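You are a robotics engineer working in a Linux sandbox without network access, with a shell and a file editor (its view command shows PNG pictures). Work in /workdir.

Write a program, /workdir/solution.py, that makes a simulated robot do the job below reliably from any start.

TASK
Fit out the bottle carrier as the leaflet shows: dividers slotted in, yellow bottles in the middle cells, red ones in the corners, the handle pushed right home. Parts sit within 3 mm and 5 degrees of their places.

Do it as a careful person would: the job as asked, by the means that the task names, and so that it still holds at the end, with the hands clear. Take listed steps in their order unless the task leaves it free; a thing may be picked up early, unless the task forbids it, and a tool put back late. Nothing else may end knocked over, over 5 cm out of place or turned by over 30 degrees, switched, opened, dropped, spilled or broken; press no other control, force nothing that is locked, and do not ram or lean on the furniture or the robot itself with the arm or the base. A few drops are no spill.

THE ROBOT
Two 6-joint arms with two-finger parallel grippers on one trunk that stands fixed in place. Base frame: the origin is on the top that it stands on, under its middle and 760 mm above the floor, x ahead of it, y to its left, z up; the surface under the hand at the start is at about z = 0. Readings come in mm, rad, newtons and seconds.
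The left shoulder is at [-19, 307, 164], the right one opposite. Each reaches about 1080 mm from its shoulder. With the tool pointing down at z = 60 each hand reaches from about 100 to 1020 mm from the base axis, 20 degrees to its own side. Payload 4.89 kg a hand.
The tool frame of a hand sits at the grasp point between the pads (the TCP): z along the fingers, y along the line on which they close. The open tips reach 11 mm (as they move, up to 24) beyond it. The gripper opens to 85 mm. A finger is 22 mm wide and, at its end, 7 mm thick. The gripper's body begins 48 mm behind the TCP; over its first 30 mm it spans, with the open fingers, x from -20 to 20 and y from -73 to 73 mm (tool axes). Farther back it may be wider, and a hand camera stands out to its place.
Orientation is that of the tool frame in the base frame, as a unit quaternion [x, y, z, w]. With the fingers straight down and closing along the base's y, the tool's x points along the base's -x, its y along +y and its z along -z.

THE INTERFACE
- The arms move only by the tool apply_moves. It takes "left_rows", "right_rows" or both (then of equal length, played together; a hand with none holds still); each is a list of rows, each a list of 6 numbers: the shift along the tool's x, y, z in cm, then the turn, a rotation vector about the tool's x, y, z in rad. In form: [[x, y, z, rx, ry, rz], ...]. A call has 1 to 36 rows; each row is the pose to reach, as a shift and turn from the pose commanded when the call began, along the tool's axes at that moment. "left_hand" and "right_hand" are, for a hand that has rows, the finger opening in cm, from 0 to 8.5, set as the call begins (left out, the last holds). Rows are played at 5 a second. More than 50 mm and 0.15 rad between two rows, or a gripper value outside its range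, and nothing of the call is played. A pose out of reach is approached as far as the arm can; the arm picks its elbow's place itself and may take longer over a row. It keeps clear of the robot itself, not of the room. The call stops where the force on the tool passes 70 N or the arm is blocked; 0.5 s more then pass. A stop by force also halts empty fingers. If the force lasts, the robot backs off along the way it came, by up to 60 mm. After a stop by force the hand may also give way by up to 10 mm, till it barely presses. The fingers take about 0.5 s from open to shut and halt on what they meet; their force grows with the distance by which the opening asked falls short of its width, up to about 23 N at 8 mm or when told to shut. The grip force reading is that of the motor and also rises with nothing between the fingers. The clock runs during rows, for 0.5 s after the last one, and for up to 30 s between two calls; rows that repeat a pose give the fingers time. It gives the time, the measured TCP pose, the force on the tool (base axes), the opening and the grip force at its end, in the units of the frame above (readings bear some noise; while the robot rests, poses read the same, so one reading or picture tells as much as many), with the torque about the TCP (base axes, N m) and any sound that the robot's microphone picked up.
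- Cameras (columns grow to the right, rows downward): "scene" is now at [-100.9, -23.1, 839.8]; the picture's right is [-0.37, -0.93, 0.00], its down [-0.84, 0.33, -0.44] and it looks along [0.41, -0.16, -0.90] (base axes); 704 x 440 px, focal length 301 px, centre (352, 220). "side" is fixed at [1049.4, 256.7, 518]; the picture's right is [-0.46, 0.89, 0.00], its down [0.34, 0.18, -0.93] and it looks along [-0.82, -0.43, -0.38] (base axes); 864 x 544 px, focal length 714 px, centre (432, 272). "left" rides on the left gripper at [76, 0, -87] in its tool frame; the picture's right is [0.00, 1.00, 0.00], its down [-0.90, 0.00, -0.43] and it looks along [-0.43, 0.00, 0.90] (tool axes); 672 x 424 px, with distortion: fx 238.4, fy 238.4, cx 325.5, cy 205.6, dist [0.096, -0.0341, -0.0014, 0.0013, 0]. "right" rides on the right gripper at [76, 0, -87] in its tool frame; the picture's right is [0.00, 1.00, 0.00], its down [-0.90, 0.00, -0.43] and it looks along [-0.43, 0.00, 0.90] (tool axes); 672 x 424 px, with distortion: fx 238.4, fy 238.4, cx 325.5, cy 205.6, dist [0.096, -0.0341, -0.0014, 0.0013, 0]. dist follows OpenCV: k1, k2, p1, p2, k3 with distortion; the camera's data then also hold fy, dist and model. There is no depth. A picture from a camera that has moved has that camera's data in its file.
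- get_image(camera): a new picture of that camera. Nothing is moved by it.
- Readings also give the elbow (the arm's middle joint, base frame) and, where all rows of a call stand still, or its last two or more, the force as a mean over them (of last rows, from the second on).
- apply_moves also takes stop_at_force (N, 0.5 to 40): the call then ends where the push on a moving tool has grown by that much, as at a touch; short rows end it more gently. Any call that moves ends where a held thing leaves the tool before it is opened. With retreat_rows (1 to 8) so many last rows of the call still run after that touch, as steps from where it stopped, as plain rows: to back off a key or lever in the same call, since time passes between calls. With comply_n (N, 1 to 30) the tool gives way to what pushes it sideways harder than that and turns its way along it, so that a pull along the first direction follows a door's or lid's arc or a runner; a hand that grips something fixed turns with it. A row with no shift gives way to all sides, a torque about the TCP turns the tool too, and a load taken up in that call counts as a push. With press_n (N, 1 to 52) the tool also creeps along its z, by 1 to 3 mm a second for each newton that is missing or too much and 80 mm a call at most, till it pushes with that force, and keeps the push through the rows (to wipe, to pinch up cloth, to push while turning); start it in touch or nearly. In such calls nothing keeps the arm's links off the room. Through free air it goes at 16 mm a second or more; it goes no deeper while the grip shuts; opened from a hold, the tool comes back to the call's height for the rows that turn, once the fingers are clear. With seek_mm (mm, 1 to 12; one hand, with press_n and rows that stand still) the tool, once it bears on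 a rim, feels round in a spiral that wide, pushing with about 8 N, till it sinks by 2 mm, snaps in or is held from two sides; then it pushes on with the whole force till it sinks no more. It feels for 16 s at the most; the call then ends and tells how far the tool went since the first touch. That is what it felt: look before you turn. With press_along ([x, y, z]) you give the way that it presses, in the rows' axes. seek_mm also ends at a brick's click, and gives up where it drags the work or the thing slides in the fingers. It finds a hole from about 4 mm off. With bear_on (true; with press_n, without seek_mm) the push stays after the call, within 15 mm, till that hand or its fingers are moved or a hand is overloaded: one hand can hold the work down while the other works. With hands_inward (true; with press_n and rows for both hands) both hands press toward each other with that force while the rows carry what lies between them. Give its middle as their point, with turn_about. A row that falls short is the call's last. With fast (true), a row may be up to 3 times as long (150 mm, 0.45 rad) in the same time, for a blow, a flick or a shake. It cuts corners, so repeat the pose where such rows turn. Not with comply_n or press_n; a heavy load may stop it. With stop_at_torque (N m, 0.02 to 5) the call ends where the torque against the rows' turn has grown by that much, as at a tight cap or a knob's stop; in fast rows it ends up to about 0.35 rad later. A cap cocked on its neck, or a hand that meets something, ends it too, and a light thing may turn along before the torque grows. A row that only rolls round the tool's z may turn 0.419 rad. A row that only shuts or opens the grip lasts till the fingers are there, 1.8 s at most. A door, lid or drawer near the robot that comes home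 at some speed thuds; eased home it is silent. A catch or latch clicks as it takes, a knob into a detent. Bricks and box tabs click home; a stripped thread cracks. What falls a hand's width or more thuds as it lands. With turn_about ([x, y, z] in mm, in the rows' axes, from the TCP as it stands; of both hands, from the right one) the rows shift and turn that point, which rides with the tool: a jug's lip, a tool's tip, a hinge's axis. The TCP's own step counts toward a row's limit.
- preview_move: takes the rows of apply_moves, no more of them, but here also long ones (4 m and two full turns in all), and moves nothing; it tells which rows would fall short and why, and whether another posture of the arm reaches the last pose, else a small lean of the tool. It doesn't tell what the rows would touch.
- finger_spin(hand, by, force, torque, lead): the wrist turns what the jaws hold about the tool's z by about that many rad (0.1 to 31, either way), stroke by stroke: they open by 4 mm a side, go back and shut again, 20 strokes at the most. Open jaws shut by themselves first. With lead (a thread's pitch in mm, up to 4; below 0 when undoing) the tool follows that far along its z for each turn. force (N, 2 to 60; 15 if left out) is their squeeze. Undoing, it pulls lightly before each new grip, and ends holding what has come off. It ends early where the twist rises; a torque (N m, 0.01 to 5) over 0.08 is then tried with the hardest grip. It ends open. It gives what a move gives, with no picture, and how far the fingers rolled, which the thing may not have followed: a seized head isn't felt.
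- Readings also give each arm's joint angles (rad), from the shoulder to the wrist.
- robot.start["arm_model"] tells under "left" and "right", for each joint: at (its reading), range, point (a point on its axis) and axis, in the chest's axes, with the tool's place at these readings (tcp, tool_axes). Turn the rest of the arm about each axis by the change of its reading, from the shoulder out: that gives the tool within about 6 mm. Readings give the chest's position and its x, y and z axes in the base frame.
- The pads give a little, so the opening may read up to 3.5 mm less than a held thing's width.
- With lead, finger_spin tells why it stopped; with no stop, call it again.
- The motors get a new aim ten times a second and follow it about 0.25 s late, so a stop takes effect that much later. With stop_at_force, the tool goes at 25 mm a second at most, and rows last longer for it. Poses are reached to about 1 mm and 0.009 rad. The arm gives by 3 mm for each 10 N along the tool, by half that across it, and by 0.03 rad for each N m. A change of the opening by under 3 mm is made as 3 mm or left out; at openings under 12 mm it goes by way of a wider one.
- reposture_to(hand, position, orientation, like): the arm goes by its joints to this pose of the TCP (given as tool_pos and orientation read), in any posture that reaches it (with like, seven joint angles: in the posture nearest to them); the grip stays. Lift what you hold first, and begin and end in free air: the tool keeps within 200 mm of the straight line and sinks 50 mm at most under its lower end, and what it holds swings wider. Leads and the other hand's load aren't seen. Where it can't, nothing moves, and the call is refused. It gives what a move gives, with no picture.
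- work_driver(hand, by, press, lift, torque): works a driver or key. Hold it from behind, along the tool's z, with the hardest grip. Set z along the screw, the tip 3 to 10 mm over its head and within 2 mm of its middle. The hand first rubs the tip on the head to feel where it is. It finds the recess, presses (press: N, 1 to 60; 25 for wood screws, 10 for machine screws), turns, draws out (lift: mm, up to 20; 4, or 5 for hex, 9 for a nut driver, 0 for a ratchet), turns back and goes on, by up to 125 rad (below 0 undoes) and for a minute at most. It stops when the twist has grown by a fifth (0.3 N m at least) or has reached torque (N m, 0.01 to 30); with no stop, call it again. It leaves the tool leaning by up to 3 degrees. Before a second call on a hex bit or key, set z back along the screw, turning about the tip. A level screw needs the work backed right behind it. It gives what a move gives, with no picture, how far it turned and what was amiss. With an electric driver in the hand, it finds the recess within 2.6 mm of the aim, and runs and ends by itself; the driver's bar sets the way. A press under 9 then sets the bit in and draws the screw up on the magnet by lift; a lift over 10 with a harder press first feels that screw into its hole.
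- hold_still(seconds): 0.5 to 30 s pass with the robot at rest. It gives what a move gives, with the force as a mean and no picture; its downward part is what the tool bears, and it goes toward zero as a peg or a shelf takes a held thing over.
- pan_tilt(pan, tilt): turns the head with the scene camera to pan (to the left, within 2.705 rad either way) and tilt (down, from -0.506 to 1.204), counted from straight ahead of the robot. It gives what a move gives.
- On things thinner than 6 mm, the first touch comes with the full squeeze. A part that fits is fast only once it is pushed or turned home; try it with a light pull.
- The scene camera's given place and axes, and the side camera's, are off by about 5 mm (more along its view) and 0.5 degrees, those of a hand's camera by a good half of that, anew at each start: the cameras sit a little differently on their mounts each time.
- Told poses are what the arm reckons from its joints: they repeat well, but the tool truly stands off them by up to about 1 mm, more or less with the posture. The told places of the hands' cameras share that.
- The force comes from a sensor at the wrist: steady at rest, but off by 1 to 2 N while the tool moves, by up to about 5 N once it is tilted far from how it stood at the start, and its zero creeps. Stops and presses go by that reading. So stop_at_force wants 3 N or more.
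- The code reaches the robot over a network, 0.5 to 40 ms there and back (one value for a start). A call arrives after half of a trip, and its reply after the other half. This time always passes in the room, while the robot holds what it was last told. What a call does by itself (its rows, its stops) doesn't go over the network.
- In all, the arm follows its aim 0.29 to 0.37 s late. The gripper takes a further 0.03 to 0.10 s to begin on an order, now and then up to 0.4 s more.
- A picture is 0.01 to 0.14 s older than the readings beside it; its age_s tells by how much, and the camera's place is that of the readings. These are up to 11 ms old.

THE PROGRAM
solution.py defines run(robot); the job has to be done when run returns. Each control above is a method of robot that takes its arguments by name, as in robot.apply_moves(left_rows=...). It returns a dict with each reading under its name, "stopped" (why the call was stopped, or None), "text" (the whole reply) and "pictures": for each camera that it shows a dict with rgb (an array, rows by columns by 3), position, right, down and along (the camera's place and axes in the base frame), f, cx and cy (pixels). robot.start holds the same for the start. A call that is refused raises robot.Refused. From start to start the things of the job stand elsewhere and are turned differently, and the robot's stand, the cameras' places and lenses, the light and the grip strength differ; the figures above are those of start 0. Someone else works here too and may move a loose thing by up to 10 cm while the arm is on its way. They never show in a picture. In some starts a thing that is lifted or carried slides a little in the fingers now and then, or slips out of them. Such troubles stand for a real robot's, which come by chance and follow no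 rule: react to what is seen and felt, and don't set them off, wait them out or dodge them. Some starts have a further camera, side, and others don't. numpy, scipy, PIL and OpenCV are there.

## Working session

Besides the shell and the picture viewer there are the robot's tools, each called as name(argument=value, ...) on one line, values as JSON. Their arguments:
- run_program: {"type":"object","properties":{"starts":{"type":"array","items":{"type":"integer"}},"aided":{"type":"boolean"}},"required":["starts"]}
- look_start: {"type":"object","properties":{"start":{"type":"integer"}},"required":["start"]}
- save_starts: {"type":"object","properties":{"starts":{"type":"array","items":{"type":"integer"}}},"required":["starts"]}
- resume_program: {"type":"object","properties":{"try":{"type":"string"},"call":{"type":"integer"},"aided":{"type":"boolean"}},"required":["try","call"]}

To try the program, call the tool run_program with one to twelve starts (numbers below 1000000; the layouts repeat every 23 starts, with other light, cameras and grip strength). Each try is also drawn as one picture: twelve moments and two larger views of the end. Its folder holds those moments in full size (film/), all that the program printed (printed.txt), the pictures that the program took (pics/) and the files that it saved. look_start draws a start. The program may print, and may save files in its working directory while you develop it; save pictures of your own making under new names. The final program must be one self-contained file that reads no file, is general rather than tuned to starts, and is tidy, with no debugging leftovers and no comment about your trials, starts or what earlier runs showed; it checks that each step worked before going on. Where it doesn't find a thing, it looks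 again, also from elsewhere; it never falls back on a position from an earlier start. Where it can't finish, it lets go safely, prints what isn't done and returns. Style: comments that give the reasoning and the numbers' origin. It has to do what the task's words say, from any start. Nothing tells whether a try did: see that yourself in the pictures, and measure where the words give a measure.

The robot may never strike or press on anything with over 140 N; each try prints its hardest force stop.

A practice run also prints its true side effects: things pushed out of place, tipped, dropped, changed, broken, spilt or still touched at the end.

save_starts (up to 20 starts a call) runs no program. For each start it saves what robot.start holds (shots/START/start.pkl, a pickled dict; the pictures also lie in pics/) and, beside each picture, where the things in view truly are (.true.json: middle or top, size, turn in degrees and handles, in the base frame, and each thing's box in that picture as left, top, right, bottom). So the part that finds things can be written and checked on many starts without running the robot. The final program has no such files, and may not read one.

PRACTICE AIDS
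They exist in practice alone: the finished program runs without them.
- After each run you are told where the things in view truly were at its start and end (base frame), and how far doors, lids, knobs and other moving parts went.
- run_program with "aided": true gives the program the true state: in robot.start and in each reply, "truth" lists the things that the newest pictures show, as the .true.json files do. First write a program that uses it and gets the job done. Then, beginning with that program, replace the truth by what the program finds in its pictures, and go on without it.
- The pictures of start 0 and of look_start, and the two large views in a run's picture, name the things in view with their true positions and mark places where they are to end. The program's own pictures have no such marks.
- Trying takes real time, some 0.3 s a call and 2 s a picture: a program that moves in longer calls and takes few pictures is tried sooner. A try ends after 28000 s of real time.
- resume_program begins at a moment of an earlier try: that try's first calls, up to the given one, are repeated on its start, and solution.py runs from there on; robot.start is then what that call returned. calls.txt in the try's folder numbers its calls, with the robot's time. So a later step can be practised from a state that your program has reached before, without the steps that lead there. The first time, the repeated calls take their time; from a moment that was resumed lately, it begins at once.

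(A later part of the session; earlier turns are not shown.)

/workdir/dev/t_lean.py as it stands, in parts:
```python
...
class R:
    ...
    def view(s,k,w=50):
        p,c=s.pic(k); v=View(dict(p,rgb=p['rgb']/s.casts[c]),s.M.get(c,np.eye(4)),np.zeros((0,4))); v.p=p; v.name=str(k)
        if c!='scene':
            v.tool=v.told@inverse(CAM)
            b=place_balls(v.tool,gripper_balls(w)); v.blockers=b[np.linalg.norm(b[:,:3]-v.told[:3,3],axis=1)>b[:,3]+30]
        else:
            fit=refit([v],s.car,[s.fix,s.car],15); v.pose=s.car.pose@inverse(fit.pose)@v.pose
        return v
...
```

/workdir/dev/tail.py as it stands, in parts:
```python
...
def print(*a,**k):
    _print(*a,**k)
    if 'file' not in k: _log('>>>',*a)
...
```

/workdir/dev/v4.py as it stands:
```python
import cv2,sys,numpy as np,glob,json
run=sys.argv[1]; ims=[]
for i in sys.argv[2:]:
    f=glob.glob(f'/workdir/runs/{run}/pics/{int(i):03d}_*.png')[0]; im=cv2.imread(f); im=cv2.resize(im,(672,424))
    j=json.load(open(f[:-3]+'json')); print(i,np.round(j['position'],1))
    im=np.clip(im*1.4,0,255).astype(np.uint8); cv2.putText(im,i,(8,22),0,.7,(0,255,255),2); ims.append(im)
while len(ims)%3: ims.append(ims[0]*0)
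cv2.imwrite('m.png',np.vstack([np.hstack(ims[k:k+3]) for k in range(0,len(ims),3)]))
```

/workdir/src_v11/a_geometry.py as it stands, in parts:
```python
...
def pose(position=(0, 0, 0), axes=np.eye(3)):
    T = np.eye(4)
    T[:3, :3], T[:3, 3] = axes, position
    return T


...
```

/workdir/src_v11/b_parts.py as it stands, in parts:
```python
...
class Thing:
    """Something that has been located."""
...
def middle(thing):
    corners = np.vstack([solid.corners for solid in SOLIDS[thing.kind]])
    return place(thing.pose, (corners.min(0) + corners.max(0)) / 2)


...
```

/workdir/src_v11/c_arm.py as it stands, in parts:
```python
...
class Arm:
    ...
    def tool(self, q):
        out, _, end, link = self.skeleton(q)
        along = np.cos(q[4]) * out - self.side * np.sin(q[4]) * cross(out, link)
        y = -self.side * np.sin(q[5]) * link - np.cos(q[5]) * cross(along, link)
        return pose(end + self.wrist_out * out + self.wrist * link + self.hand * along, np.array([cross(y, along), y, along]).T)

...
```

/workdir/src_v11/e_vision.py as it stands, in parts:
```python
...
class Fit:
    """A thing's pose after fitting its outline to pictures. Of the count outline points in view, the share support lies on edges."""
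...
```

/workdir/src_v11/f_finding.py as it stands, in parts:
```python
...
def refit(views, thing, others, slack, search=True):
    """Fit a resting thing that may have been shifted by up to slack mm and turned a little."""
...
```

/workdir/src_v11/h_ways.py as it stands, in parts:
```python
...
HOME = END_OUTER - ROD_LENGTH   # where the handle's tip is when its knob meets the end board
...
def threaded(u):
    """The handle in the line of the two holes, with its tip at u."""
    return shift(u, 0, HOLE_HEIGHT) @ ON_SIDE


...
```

run_program(starts=[701,718,735,752,769,786,803,820,837,854])

```text
start 701: the program ran to its end; ended at 733 s after 280 calls; force stops 0; side effects: none; picture: runs/054_start701/film.png
truly, at the start (base frame, mm): long divider middle [387.0, 267.0, 52.0], turned -88.0 degrees; short divider middle [263.0, 273.0, 60.0], turned 2.0 degrees; short divider middle [266.0, 183.0, 60.0], turned 2.0 degrees; carrier handle middle [160.0, 258.0, 31.0], turned -178.0 degrees; small red bottle middle [312.0, -304.0, 97.0], turned -104.0 degrees; small yellow bottle middle [309.0, -394.0, 97.0], turned -91.0 degrees; small red bottle middle [313.0, -218.0, 97.0], turned -74.0 degrees; small red bottle middle [215.0, -392.0, 97.0], turned -108.0 degrees; small yellow bottle middle [219.0, -216.0, 97.0], turned -91.0 degrees; small red bottle middle [217.0, -304.0, 97.0], turned -74.0 degrees; bottle carrier leaflet middle [545.0, -389.0, 133.0], turned -92.0 degrees; glass middle [568.0, 191.0, 45.0], turned 155.0 degrees; water carafe middle [610.0, 328.0, 105.0], turned 180.0 degrees; bottle board middle [264.0, -305.0, 7.0], turned -91.0 degrees
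truly, at the end (base frame, mm): long divider middle [225.0, -9.0, 46.0], turned -90.0 degrees; short divider middle [225.0, 24.0, 54.0], turned 0.0 degrees; short divider middle [225.0, -42.0, 54.0], turned 0.0 degrees; carrier handle middle [224.0, -14.0, 199.0], turned 180.0 degrees; small red bottle middle [258.0, -75.0, 91.0], turned -60.0 degrees; small yellow bottle middle [192.0, -8.0, 91.0], turned -32.0 degrees; small red bottle middle [191.0, -75.0, 91.0], turned -60.0 degrees; small red bottle middle [258.0, 57.0, 91.0], turned 176.0 degrees; small yellow bottle middle [257.0, -10.0, 91.0], turned -76.0 degrees; small red bottle middle [192.0, 57.0, 91.0], turned -13.0 degrees
The short divider: it slipped from the fingers. Looking again.
The carrier is fitted out.

start 718: the program ran to its end; ended at 679 s after 253 calls; force stops 0; side effects: none; picture: runs/054_start718/film.png
truly, at the start (base frame, mm): long divider middle [390.0, 170.0, 52.0], turned -89.0 degrees; short divider middle [267.0, 178.0, 60.0], turned 1.0 degrees; short divider middle [269.0, 88.0, 60.0], turned 1.0 degrees; carrier handle middle [164.0, 165.0, 31.0], turned -179.0 degrees; small red bottle middle [304.0, -402.0, 97.0], turned -111.0 degrees; small yellow bottle middle [283.0, -504.0, 97.0], turned 83.0 degrees; small red bottle middle [238.0, -340.0, 97.0], turned -157.0 degrees; small red bottle middle [203.0, -504.0, 97.0], turned 113.0 degrees; small yellow bottle middle [198.0, -294.0, 97.0], turned -78.0 degrees; small red bottle middle [210.0, -395.0, 97.0], turned -77.0 degrees; bottle carrier middle [225.0, -117.0, 110.0], turned -90.0 degrees; bottle board middle [257.0, -399.0, 7.0], turned -94.0 degrees; bottle carrier leaflet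 middle [550.0, -452.0, 133.0], turned -90.0 degrees; glass middle [607.0, 120.0, 45.0], turned 164.0 degrees; water carafe middle [610.0, 228.0, 105.0], turned 180.0 degrees
truly, at the end (base frame, mm): long divider middle [225.0, -115.0, 46.0], turned -90.0 degrees; short divider middle [225.0, -83.0, 54.0], turned 0.0 degrees; short divider middle [225.0, -148.0, 54.0], turned 0.0 degrees; carrier handle middle [226.0, -118.0, 199.0], turned -180.0 degrees; small red bottle middle [193.0, -181.0, 91.0], turned -66.0 degrees; small yellow bottle middle [258.0, -114.0, 91.0], turned 128.0 degrees; small red bottle middle [259.0, -181.0, 91.0], turned -111.0 degrees; small red bottle middle [258.0, -50.0, 91.0], turned 98.0 degrees; small yellow bottle middle [192.0, -115.0, 91.0], turned -48.0 degrees; small red bottle middle [192.0, -51.0, 91.0], turned 164.0 degrees
The carrier is fitted out.

start 735: the program ran to its end; ended at 660 s after 250 calls; force stops 0; side effects: none; picture: runs/054_start735/film.png
truly, at the start (base frame, mm): long divider middle [376.0, 151.0, 52.0], turned -86.0 degrees; short divider middle [253.0, 152.0, 60.0], turned 4.0 degrees; short divider middle [259.0, 63.0, 60.0], turned 4.0 degrees; carrier handle middle [150.0, 134.0, 31.0], turned -176.0 degrees; small red bottle middle [317.0, -387.0, 97.0], turned -107.0 degrees; small yellow bottle middle [317.0, -475.0, 97.0], turned -90.0 degrees; small red bottle middle [317.0, -300.0, 97.0], turned -74.0 degrees; small red bottle middle [223.0, -475.0, 97.0], turned -107.0 degrees; small yellow bottle middle [223.0, -299.0, 97.0], turned -90.0 degrees; small red bottle middle [223.0, -387.0, 97.0], turned -73.0 degrees; bottle carrier leaflet middle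 [539.0, -435.0, 133.0], turned -90.0 degrees; glass middle [606.0, 101.0, 45.0], turned 167.0 degrees; bottle board middle [270.0, -387.0, 7.0], turned -90.0 degrees; water carafe middle [610.0, 228.0, 105.0], turned -180.0 degrees; bottle carrier middle [225.0, -117.0, 110.0], turned -90.0 degrees
truly, at the end (base frame, mm): long divider middle [225.0, -116.0, 46.0], turned -90.0 degrees; short divider middle [225.0, -83.0, 54.0], turned 0.0 degrees; short divider middle [225.0, -149.0, 54.0], turned 0.0 degrees; carrier handle middle [225.0, -119.0, 199.0], turned -180.0 degrees; small red bottle middle [192.0, -180.0, 91.0], turned -62.0 degrees; small yellow bottle middle [193.0, -116.0, 91.0], turned -30.0 degrees; small red bottle middle [258.0, -181.0, 91.0], turned -44.0 degrees; small red bottle middle [192.0, -51.0, 91.0], turned 163.0 degrees; small yellow bottle middle [257.0, -116.0, 91.0], turned -60.0 degrees; small red bottle middle [258.0, -50.0, 91.0], turned -133.0 degrees
The carrier is fitted out.

start 752: the program ran to its end; ended at 670 s after 251 calls; force stops 0; side effects: none; picture: runs/054_start752/film.png
truly, at the start (base frame, mm): long divider middle [384.0, 194.0, 52.0], turned -89.0 degrees; short divider middle [261.0, 201.0, 60.0], turned 1.0 degrees; short divider middle [263.0, 111.0, 60.0], turned 1.0 degrees; carrier handle middle [157.0, 187.0, 31.0], turned -179.0 degrees; small red bottle middle [317.0, -337.0, 97.0], turned -107.0 degrees; small yellow bottle middle [317.0, -425.0, 97.0], turned -90.0 degrees; small red bottle middle [317.0, -249.0, 97.0], turned -70.0 degrees; small red bottle middle [222.0, -425.0, 97.0], turned -106.0 degrees; small yellow bottle middle [223.0, -249.0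, 97.0], turned -90.0 degrees; small red bottle middle [223.0, -337.0, 97.0], turned -73.0 degrees; bottle carrier leaflet middle [549.0, -396.0, 133.0], turned -88.0 degrees; bottle board middle [270.0, -337.0, 7.0], turned -90.0 degrees; glass middle [603.0, 142.0, 45.0], turned 171.0 degrees; water carafe middle [610.0, 278.0, 105.0], turned -180.0 degrees
truly, at the end (base frame, mm): long divider middle [225.0, -66.0, 46.0], turned -90.0 degrees; short divider middle [225.0, -34.0, 54.0], turned 0.0 degrees; short divider middle [225.0, -99.0, 54.0], turned 0.0 degrees; carrier handle middle [225.0, -69.0, 199.0], turned -180.0 degrees; small red bottle middle [192.0, -132.0, 91.0], turned -62.0 degrees; small yellow bottle middle [192.0, -66.0, 91.0], turned -30.0 degrees; small red bottle middle [259.0, -132.0, 91.0], turned -55.0 degrees; small red bottle middle [192.0, 0.0, 91.0], turned 149.0 degrees; small yellow bottle middle [257.0, -67.0, 91.0], turned -75.0 degrees; small red bottle middle [258.0, -1.0, 91.0], turned 32.0 degrees
The carrier is fitted out.

start 769: the program ran to its end; ended at 690 s after 260 calls; force stops 0; side effects: none; picture: runs/054_start769/film.png
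truly, at the start (base frame, mm): long divider middle [375.0, 175.0, 52.0], turned -88.0 degrees; short divider middle [252.0, 181.0, 60.0], turned 2.0 degrees; short divider middle [254.0, 91.0, 60.0], turned 2.0 degrees; carrier handle middle [148.0, 167.0, 31.0], turned -178.0 degrees; small red bottle middle [317.0, -387.0, 97.0], turned -107.0 degrees; small yellow bottle middle [317.0, -475.0, 97.0], turned -90.0 degrees; small red bottle middle [317.0, -300.0, 97.0], turned -74.0 degrees; small red bottle middle [223.0, -475.0, 97.0], turned -107.0 degrees; small yellow bottle middle [223.0, -299.0, 97.0], turned -90.0 degrees; small red bottle middle [223.0, -387.0, 97.0], turned -73.0 degrees; bottle carrier middle [225.0, -117.0, 110.0], turned -90.0 degrees; bottle board middle [270.0, -387.0, 7.0], turned -90.0 degrees; glass middle [592.0, 77.0, 45.0], turned -169.0 degrees; bottle carrier leaflet middle [556.0, -490.0, 133.0], turned -91.0 degrees; divider board middle [270.0, 172.0, 19.0], turned -88.0 degrees; water carafe middle [610.0, 228.0, 105.0], turned 180.0 degrees
truly, at the end (base frame, mm): long divider middle [225.0, -113.0, 46.0], turned -90.0 degrees; short divider middle [225.0, -80.0, 54.0], turned 0.0 degrees; short divider middle [225.0, -146.0, 54.0], turned 0.0 degrees; carrier handle middle [225.0, -116.0, 200.0], turned 180.0 degrees; small red bottle middle [258.0, -178.0, 91.0], turned -63.0 degrees; small yellow bottle middle [192.0, -114.0, 91.0], turned -30.0 degrees; small red bottle middle [192.0, -179.0, 91.0], turned -56.0 degrees; small red bottle middle [256.0, -48.0, 91.0], turned -118.0 degrees; small yellow bottle middle [257.0, -113.0, 91.0], turned -60.0 degrees; small red bottle middle [192.0, -47.0, 91.0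], turned -163.0 degrees
The carrier is fitted out.

start 786: the program ran to its end; ended at 665 s after 250 calls; force stops 0; side effects: none; picture: runs/054_start786/film.png
truly, at the start (base frame, mm): long divider middle [390.0, 150.0, 52.0], turned -90.0 degrees; short divider middle [267.0, 159.0, 60.0], turned 0.0 degrees; short divider middle [268.0, 69.0, 60.0], turned 0.0 degrees; carrier handle middle [164.0, 148.0, 31.0], turned -180.0 degrees; small red bottle middle [315.0, -401.0, 97.0], turned -109.0 degrees; small yellow bottle middle [311.0, -489.0, 97.0], turned -92.0 degrees; small red bottle middle [304.0, -310.0, 97.0], turned -106.0 degrees; small red bottle middle [218.0, -485.0, 97.0], turned -109.0 degrees; small yellow bottle middle [195.0, -316.0, 97.0], turned -175.0 degrees; small red bottle middle [221.0, -398.0, 97.0], turned -75.0 degrees; bottle carrier middle [225.0, -117.0, 110.0], turned -90.0 degrees; glass middle [580.0, 115.0, 45.0], turned 168.0 degrees; divider board middle [285.0, 149.0, 19.0], turned -90.0 degrees; bottle board middle [268.0, -400.0, 7.0], turned -92.0 degrees; water carafe middle [610.0, 228.0, 105.0], turned 180.0 degrees
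truly, at the end (base frame, mm): long divider middle [225.0, -116.0, 46.0], turned -90.0 degrees; short divider middle [225.0, -82.0, 54.0], turned 0.0 degrees; short divider middle [225.0, -148.0, 54.0], turned 0.0 degrees; carrier handle middle [225.0, -118.0, 199.0], turned -180.0 degrees; small red bottle middle [192.0, -181.0, 91.0], turned -65.0 degrees; small yellow bottle middle [192.0, -116.0, 91.0], turned -32.0 degrees; small red bottle middle [257.0, -181.0, 91.0], turned -76.0 degrees; small red bottle middle [258.0, -50.0, 91.0], turned -110.0 degrees; small yellow bottle middle [258.0, -115.0, 91.0], turned -145.0 degrees; small red bottle middle [190.0, -50.0, 91.0], turned -165.0 degrees
The carrier is fitted out.

start 803: the program ran to its end; ended at 777 s after 293 calls; force stops 0; side effects: none; picture: runs/054_start803/film.png
truly, at the start (base frame, mm): long divider middle [372.0, 178.0, 52.0], turned -80.0 degrees; short divider middle [249.0, 167.0, 60.0], turned 10.0 degrees; short divider middle [264.0, 78.0, 60.0], turned 10.0 degrees; carrier handle middle [149.0, 138.0, 31.0], turned -170.0 degrees; small red bottle middle [307.0, -403.0, 97.0], turned -110.0 degrees; small yellow bottle middle [320.0, -496.0, 97.0], turned 143.0 degrees; small red bottle middle [329.0, -294.0, 97.0], turned -175.0 degrees; small red bottle middle [209.0, -487.0, 97.0], turned -110.0 degrees; small yellow bottle middle [217.0, -311.0, 97.0], turned -93.0 degrees; small red bottle middle [213.0, -399.0, 97.0], turned -76.0 degrees; glass middle [585.0, 81.0, 45.0], turned 159.0 degrees; water carafe middle [610.0, 228.0, 105.0], turned -180.0 degrees; bottle carrier middle [225.0, -117.0, 110.0], turned -90.0 degrees; bottle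 board middle [260.0, -401.0, 7.0], turned -93.0 degrees
truly, at the end (base frame, mm): long divider middle [225.0, -117.0, 46.0], turned -90.0 degrees; short divider middle [225.0, -84.0, 54.0], turned 0.0 degrees; short divider middle [225.0, -149.0, 54.0], turned 0.0 degrees; carrier handle middle [225.0, -119.0, 200.0], turned 180.0 degrees; small red bottle middle [258.0, -181.0, 91.0], turned -65.0 degrees; small yellow bottle middle [193.0, -115.0, 91.0], turned -157.0 degrees; small red bottle middle [192.0, -183.0, 91.0], turned -160.0 degrees; small red bottle middle [257.0, -50.0, 91.0], turned -140.0 degrees; small yellow bottle middle [257.0, -116.0, 91.0], turned -42.0 degrees; small red bottle middle [193.0, -51.0, 91.0], turned 179.0 degrees
The yellow bottle: it is not where it was. Looking again.
The yellow bottle: it is not where it was. Looking again.
The carrier is fitted out.

start 820: the program ran to its end; ended at 746 s after 269 calls; force stops 0; side effects: none; picture: runs/054_start820/film.png
truly, at the start (base frame, mm): long divider middle [393.0, 201.0, 52.0], turned -90.0 degrees; short divider middle [270.0, 211.0, 60.0], turned 0.0 degrees; short divider middle [270.0, 121.0, 60.0], turned 0.0 degrees; carrier handle middle [166.0, 199.0, 31.0], turned -180.0 degrees; small red bottle middle [317.0, -337.0, 97.0], turned -107.0 degrees; small yellow bottle middle [317.0, -424.0, 97.0], turned -90.0 degrees; small red bottle middle [364.0, -137.0, 28.0], turned 139.0 degrees; small red bottle middle [234.0, -454.0, 97.0], turned -159.0 degrees; small yellow bottle middle [223.0, -249.0, 97.0], turned -90.0 degrees; small red bottle middle [223.0, -337.0, 97.0], turned -73.0 degrees; bottle carrier leaflet middle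 [548.0, -391.0, 133.0], turned -90.0 degrees; glass middle [609.0, 157.0, 45.0], turned -172.0 degrees; water carafe middle [610.0, 278.0, 105.0], turned 180.0 degrees; bottle board middle [270.0, -337.0, 7.0], turned -90.0 degrees; bottle carrier middle [224.0, -66.0, 110.0], turned -90.0 degrees
truly, at the end (base frame, mm): long divider middle [225.0, -66.0, 46.0], turned -90.0 degrees; short divider middle [225.0, -99.0, 54.0], turned 0.0 degrees; short divider middle [225.0, -34.0, 54.0], turned 0.0 degrees; carrier handle middle [225.0, -69.0, 199.0], turned 180.0 degrees; small red bottle middle [190.0, -134.0, 91.0], turned -62.0 degrees; small yellow bottle middle [191.0, -67.0, 91.0], turned -30.0 degrees; small red bottle middle [258.0, -1.0, 91.0], turned -105.0 degrees; small red bottle middle [256.0, -131.0, 91.0], turned -129.0 degrees; small yellow bottle middle [257.0, -67.0, 91.0], turned -60.0 degrees; small red bottle middle [191.0, -1.0, 91.0], turned -14.0 degrees
The carrier is fitted out.

start 837: the program ran to its end; ended at 674 s after 252 calls; force stops 0; side effects: none; picture: runs/054_start837/film.png
truly, at the start (base frame, mm): long divider middle [410.0, 253.0, 52.0], turned -90.0 degrees; short divider middle [287.0, 263.0, 60.0], turned 0.0 degrees; short divider middle [287.0, 173.0, 60.0], turned 0.0 degrees; carrier handle middle [183.0, 252.0, 31.0], turned 180.0 degrees; small red bottle middle [317.0, -287.0, 97.0], turned -107.0 degrees; small yellow bottle middle [317.0, -375.0, 97.0], turned -90.0 degrees; small red bottle middle [317.0, -199.0, 97.0], turned -73.0 degrees; small red bottle middle [223.0, -375.0, 97.0], turned -107.0 degrees; small yellow bottle middle [223.0, -199.0, 97.0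], turned -90.0 degrees; small red bottle middle [223.0, -287.0, 97.0], turned -73.0 degrees; bottle carrier leaflet middle [549.0, -383.0, 133.0], turned -91.0 degrees; glass middle [558.0, 212.0, 45.0], turned 167.0 degrees; water carafe middle [610.0, 328.0, 105.0], turned 180.0 degrees; bottle board middle [270.0, -287.0, 7.0], turned -90.0 degrees; divider board middle [305.0, 253.0, 19.0], turned -90.0 degrees
truly, at the end (base frame, mm): long divider middle [226.0, -16.0, 46.0], turned -90.0 degrees; short divider middle [226.0, -50.0, 54.0], turned 0.0 degrees; short divider middle [227.0, 16.0, 54.0], turned 0.0 degrees; carrier handle middle [226.0, -19.0, 199.0], turned 180.0 degrees; small red bottle middle [193.0, -82.0, 91.0], turned -77.0 degrees; small yellow bottle middle [193.0, -16.0, 91.0], turned -30.0 degrees; small red bottle middle [260.0, -82.0, 91.0], turned -58.0 degrees; small red bottle middle [192.0, 48.0, 91.0], turned 147.0 degrees; small yellow bottle middle [259.0, -17.0, 91.0], turned -75.0 degrees; small red bottle middle [259.0, 49.0, 91.0], turned -28.0 degrees
The carrier is fitted out.

start 854: the program ran to its end; ended at 674 s after 257 calls; force stops 0; side effects: none; picture: runs/054_start854/film.png
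truly, at the start (base frame, mm): long divider middle [379.0, 182.0, 52.0], turned -84.0 degrees; short divider middle [256.0, 179.0, 60.0], turned 6.0 degrees; short divider middle [265.0, 90.0, 60.0], turned 6.0 degrees; carrier handle middle [154.0, 158.0, 31.0], turned -174.0 degrees; small red bottle middle [317.0, -387.0, 97.0], turned -107.0 degrees; small yellow bottle middle [313.0, -498.0, 97.0], turned 165.0 degrees; small red bottle middle [328.0, -287.0, 97.0], turned 82.0 degrees; small red bottle middle [223.0, -475.0, 97.0], turned -107.0 degrees; small yellow bottle middle [223.0, -299.0, 97.0], turned -90.0 degrees; small red bottle middle [223.0, -387.0, 97.0], turned -73.0 degrees; bottle carrier leaflet middle [541.0, -410.0, 133.0], turned -88.0 degrees; glass middle [569.0, 97.0, 45.0], turned 169.0 degrees; bottle board middle [270.0, -387.0, 7.0], turned -90.0 degrees; water carafe middle [610.0, 228.0, 105.0], turned 180.0 degrees; bottle carrier middle [225.0, -117.0, 110.0], turned -90.0 degrees; divider board middle [275.0, 171.0, 19.0], turned -84.0 degrees
truly, at the end (base frame, mm): long divider middle [225.0, -116.0, 46.0], turned -90.0 degrees; short divider middle [226.0, -83.0, 54.0], turned 0.0 degrees; short divider middle [225.0, -148.0, 54.0], turned 0.0 degrees; carrier handle middle [225.0, -118.0, 199.0], turned 180.0 degrees; small red bottle middle [258.0, -181.0, 91.0], turned -63.0 degrees; small yellow bottle middle [193.0, -115.0, 91.0], turned -121.0 degrees; small red bottle middle [192.0, -180.0, 91.0], turned 96.0 degrees; small red bottle middle [192.0, -50.0, 91.0], turned 163.0 degrees; small yellow bottle middle [258.0, -115.0, 91.0], turned -60.0 degrees; small red bottle middle [258.0, -49.0, 91.0], turned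 -134.0 degrees
The carrier is fitted out.
```

```bash
cd /workdir/dev; cmp ../solution.py ../solution_v11.py && echo same; ls ../runs/054_start701/film; ls ../runs/054_start701/pics | grep png | tail -12 | tr '\n' ' '; python - <<'EOF'
import cv2,numpy as np,glob
ims=[]
for d in sorted(glob.glob('/workdir/runs/054_*')):
    f=sorted(glob.glob(d+'/pics/*_left.png')+glob.glob(d+'/pics/*_right.png'))[-1]
    im=cv2.resize(cv2.imread(f),(672,424)); cv2.putText(im,d[-3:],(8,22),0,.7,(0,255,255),2); ims.append(im)
while len(ims)%3: ims.append(ims[0]*0)
cv2.imwrite('m.png',np.vstack([np.hstack(ims[k:k+3]) for k in range(0,len(ims),3)]))
EOF
```

```text
same
00_0s.png
01_26s.png
02_57s.png
03_107s.png
04_137s.png
05_184s.png
06_231s.png
07_292s.png
08_367s.png
09_481s.png
10_597s.png
11_733s.png
289_left.png 291_left.png 294_left.png 296_left.png 298_left.png 302_left.png 304_left.png 310_left.png 312_left.png 315_left.png 320_left.png 322_left.png 
```

View /workdir/dev/m.png

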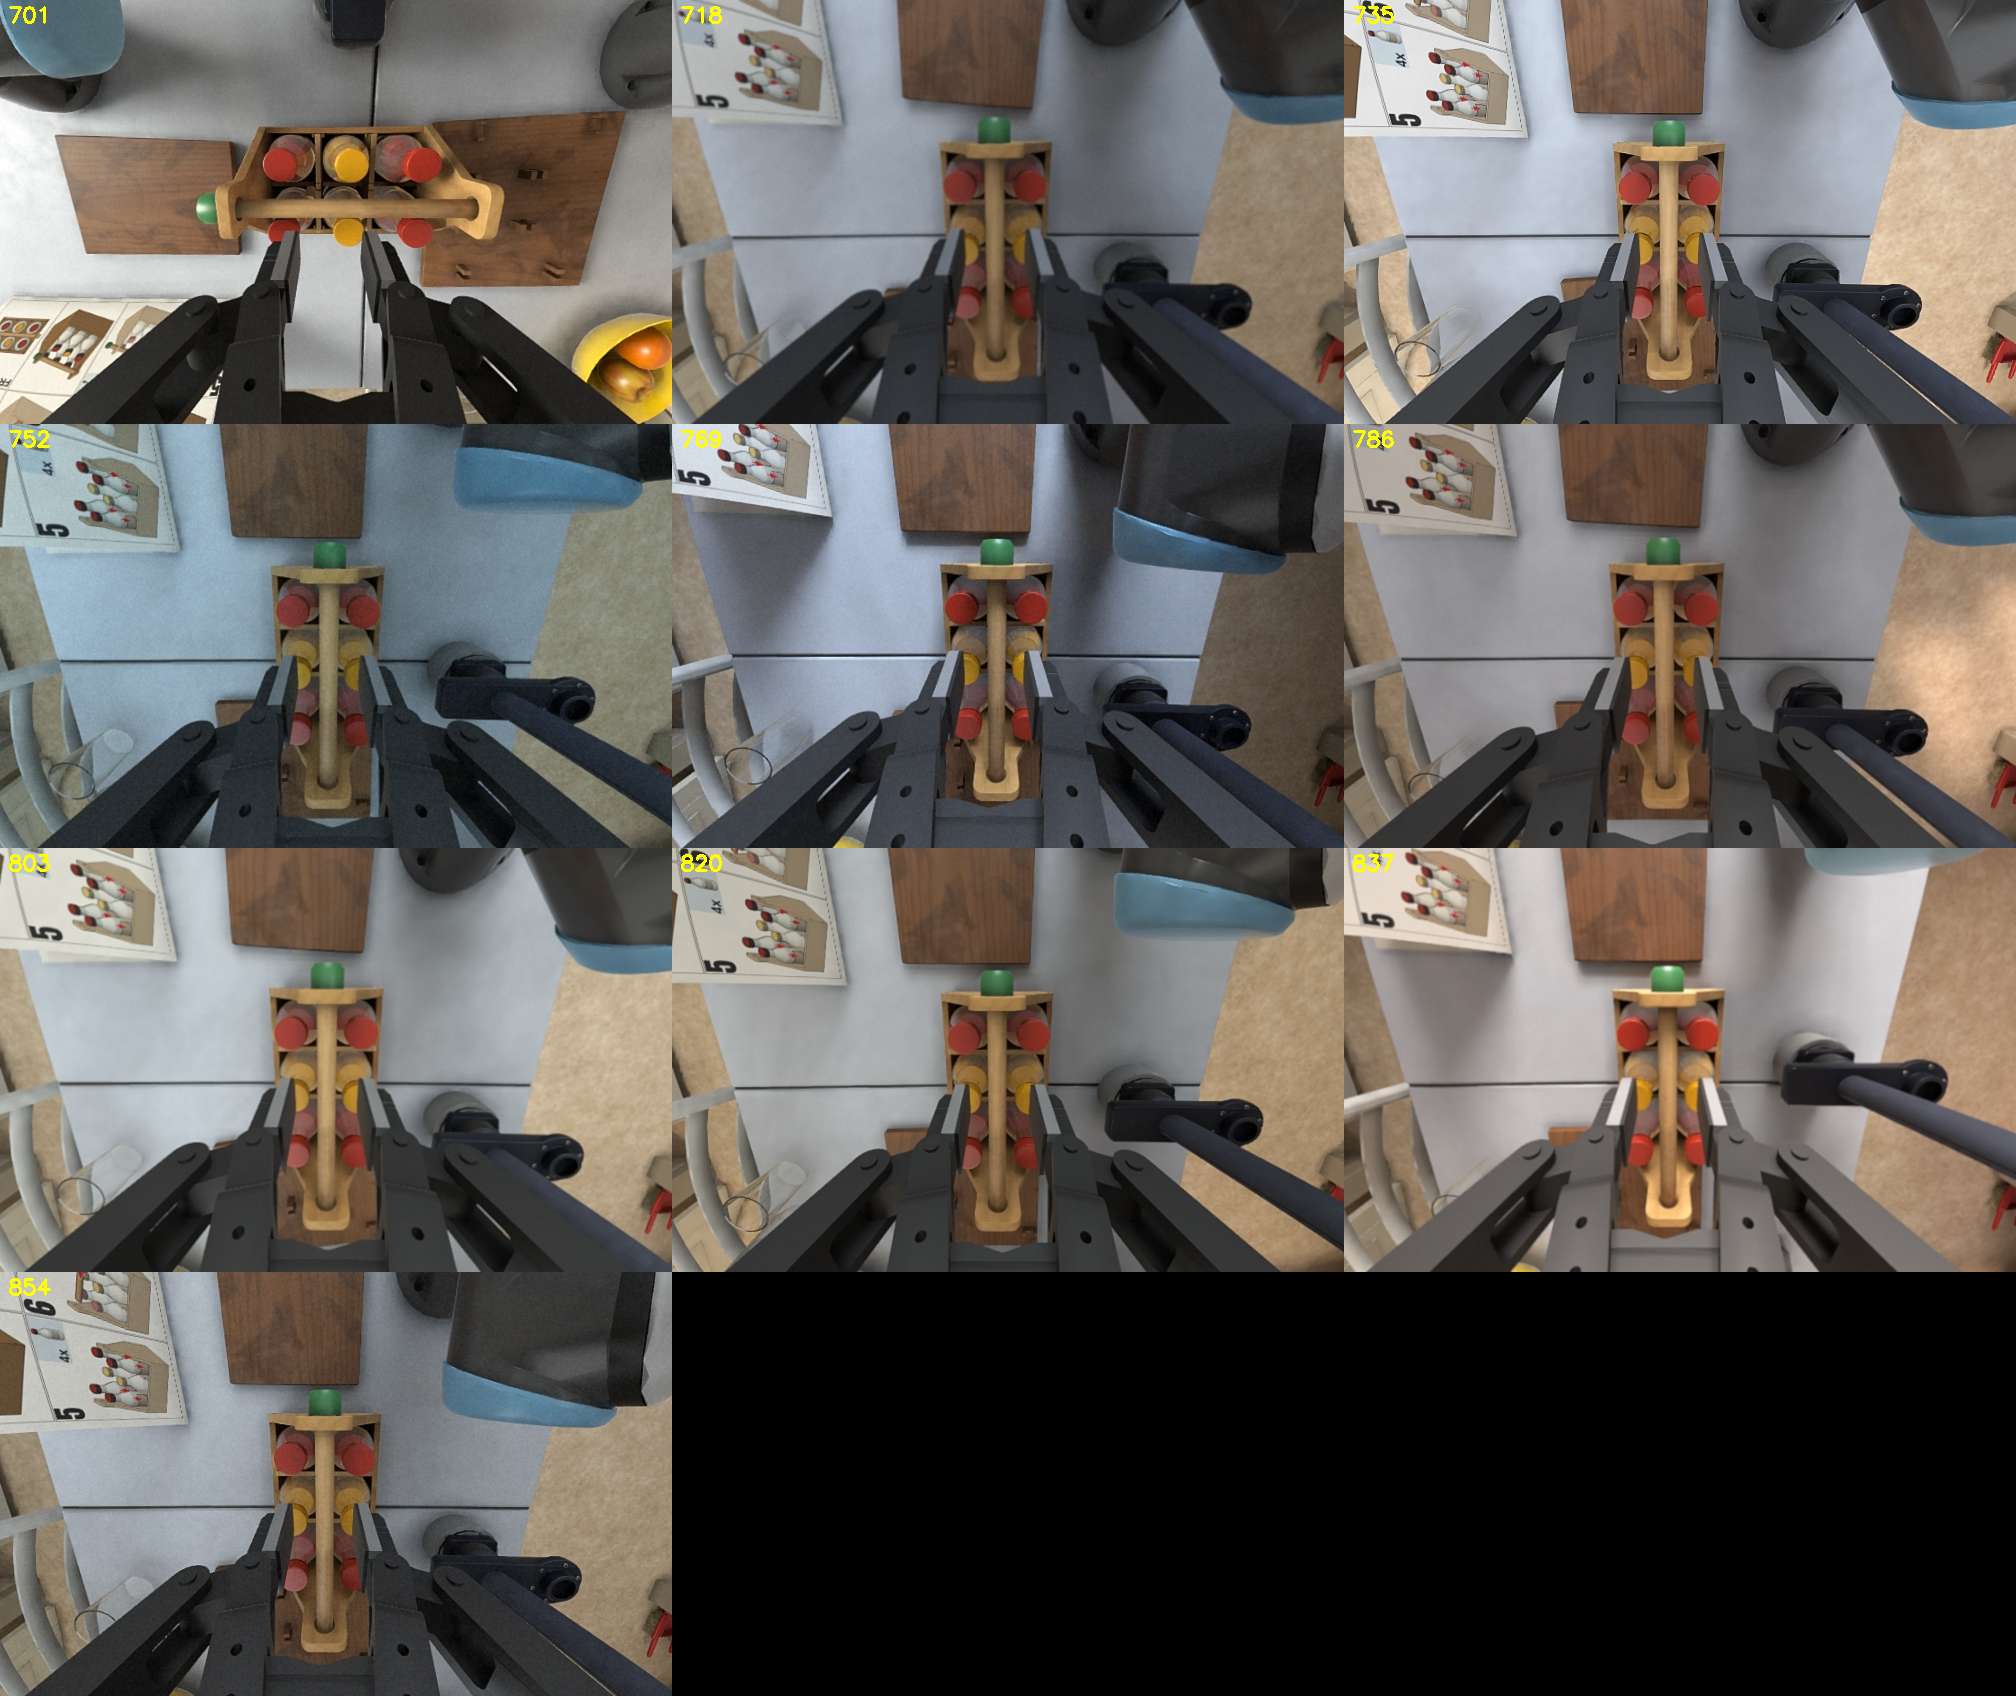

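View /workdir/runs/054_start701/film.png

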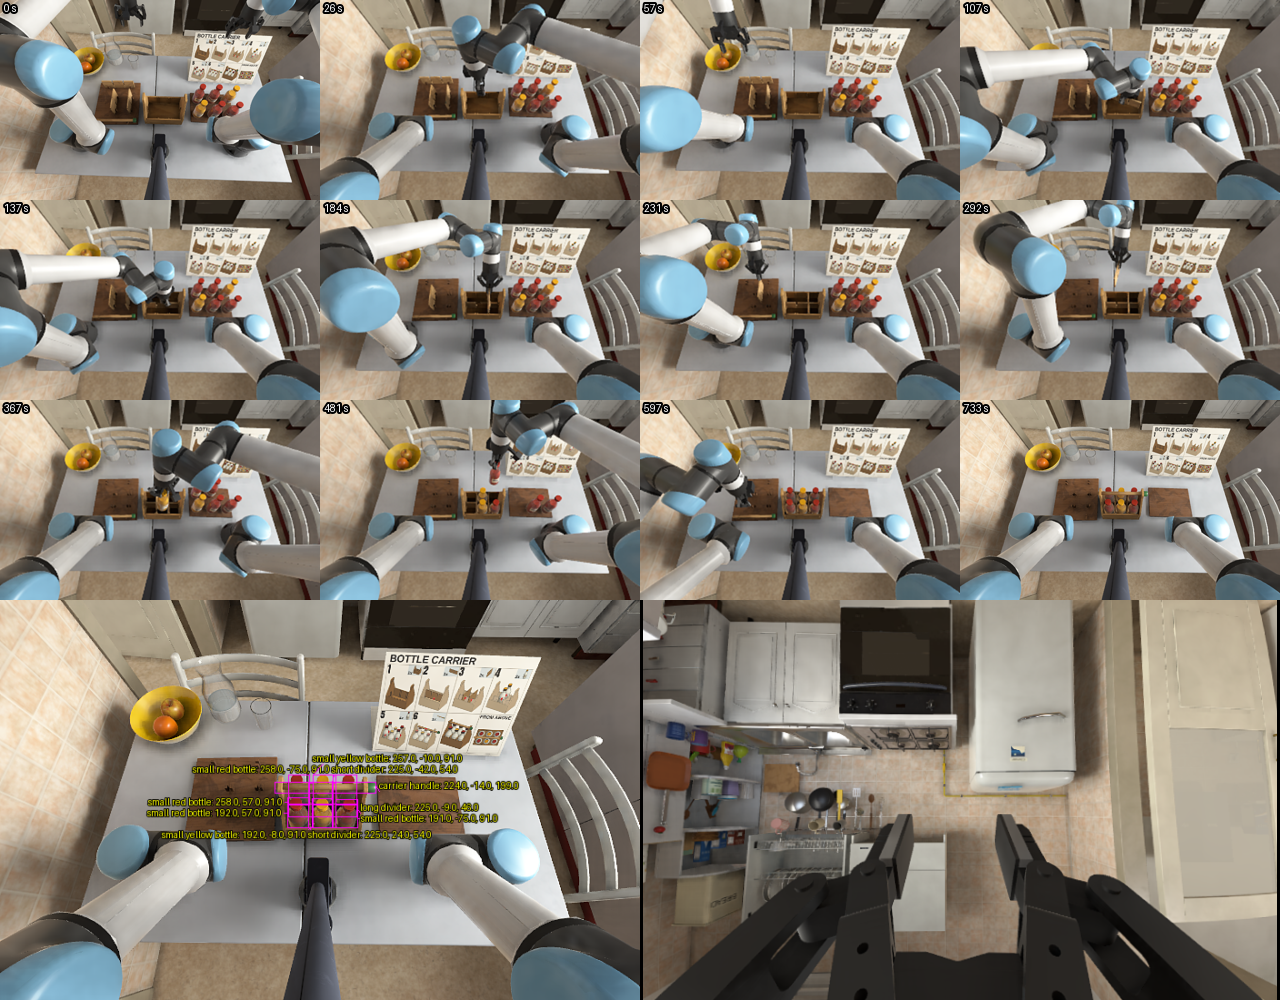

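```bash
cd /workdir/dev; tail -32 ../runs/054_start701/calls.txt | tr '\n' ';'; echo; tail -28 ../runs/054_start837/calls.txt | tr '\n' ';'; echo; cat > t_701.py <<'EOF'
from t_lean import *
r=R('054_start701'); print('carrier at first',r.car.pose[:3,3])
ks=[int(os.path.basename(f)[:3]) for f in sorted(glob.glob('/workdir/runs/054_start701/pics/*_left.png'))][-14:]
for k in ks:
    v=r.view(k,30); f=refit([v],r.car,[r.fix,r.car],12)
    print(k,'tool',v.tool[:3,3].round(1),'carrier',f.pose[:3,3].round(1),'%.2f'%f.support,f.count)
v=r.view(ks[-1],32); f=refit([v],r.car,[r.fix,r.car],12); car=Thing('carrier',f.pose)
h=Thing('handle',car.pose@threaded(HOME)); g=Fit([v],h,[r.fix,car],(5,5,5,0,0,0),pose(middle(h)))
print('handle off home',(g.pose-h.pose)[:3,3],g.support)
EOF
python t_701.py; python v4.py 054_start701 302 304 310 312 315 320
```

```text
249 670.0 s apply_moves;250 670.1 s get_image;251 673.7 s apply_moves;252 673.7 s get_image;253 676.8 s apply_moves;254 676.8 s get_image;255 683.1 s apply_moves;256 683.1 s get_image;257 685.0 s apply_moves;258 686.6 s apply_moves;259 690.3 s apply_moves;260 690.3 s get_image;261 694.2 s apply_moves;262 694.2 s get_image;263 701.3 s apply_moves;264 705.0 s apply_moves;265 706.6 s apply_moves;266 710.1 s apply_moves;267 710.2 s get_image;268 712.6 s apply_moves;269 712.6 s get_image;270 714.3 s apply_moves;271 716.7 s apply_moves;272 716.7 s get_image;273 719.0 s apply_moves;274 720.6 s apply_moves;275 722.7 s apply_moves;276 724.5 s apply_moves;277 724.6 s get_image;278 728.6 s apply_moves;279 728.6 s get_image;280 732.9 s apply_moves;
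225 615.2 s get_image;226 618.1 s apply_moves;227 618.1 s get_image;228 624.4 s apply_moves;229 624.4 s get_image;230 626.2 s apply_moves;231 628.0 s apply_moves;232 631.9 s apply_moves;233 631.9 s get_image;234 635.7 s apply_moves;235 635.8 s get_image;236 642.8 s apply_moves;237 646.4 s apply_moves;238 648.0 s apply_moves;239 651.4 s apply_moves;240 651.4 s get_image;241 654.2 s apply_moves;242 654.2 s get_image;243 656.4 s apply_moves;244 657.7 s apply_moves;245 659.3 s apply_moves;246 661.1 s apply_moves;247 661.1 s get_image;248 665.1 s apply_moves;249 665.1 s get_image;250 669.1 s apply_moves;251 669.1 s get_image;252 674.0 s apply_moves;
carrier at first [226.65 -16.85   0.  ]
280 tool [163.  219.4 268.5] carrier [226.1 -17.2   0.5] 0.79 319
282 tool [162.7 219.6 103.2] carrier [226.  -17.6   0. ] 0.90 41
289 tool [ 348.6 -118.9  222. ] carrier [226.6 -15.8   0.2] 0.63 266
291 tool [ 279.5 -297.6  221.5] carrier [226.7 -16.8   0. ] 0.00 0
294 tool [ 229.5 -297.7  221.7] carrier [226.7 -16.8   0. ] 0.00 0
296 tool [ 229.3 -262.7  221.1] carrier [226.7 -16.7  -0. ] 0.63 51
298 tool [ 229.  -145.5  222.5] carrier [226.4 -16.5   0.1] 0.67 216
302 tool [227.4 -31.8 299.2] carrier [226.5 -16.9  -0.2] 0.72 454
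304 tool [227.4 -66.1 299.6] carrier [226.7 -15.9  -0.5] 0.71 372
310 tool [226.8  16.1 210.2] carrier [226.5 -16.7   0. ] 0.58 327
312 tool [226.4  30.9 206.5] carrier [226.2 -13.7   0.3] 0.54 353
315 tool [226.6  40.2 211.7] carrier [226.3 -13.9   0.4] 0.52 388
320 tool [226.1  57.9 271.3] carrier [226.   -9.9   0.2] 0.62 444
322 tool [227.8 -29.7 302.2] carrier [226.3  -8.7  -0.1] 0.73 451
handle off home [-0.24 -2.78  0.76] 0.6757018715143204
302 [166.6 -31.3 398.3]
304 [ 227.3 -126.8  398.8]
310 [226.3  92.9 297.5]
312 [227.  111.2 290.6]
315 [227.2 120.7 295.6]
320 [226.6 140.  353.6]
```

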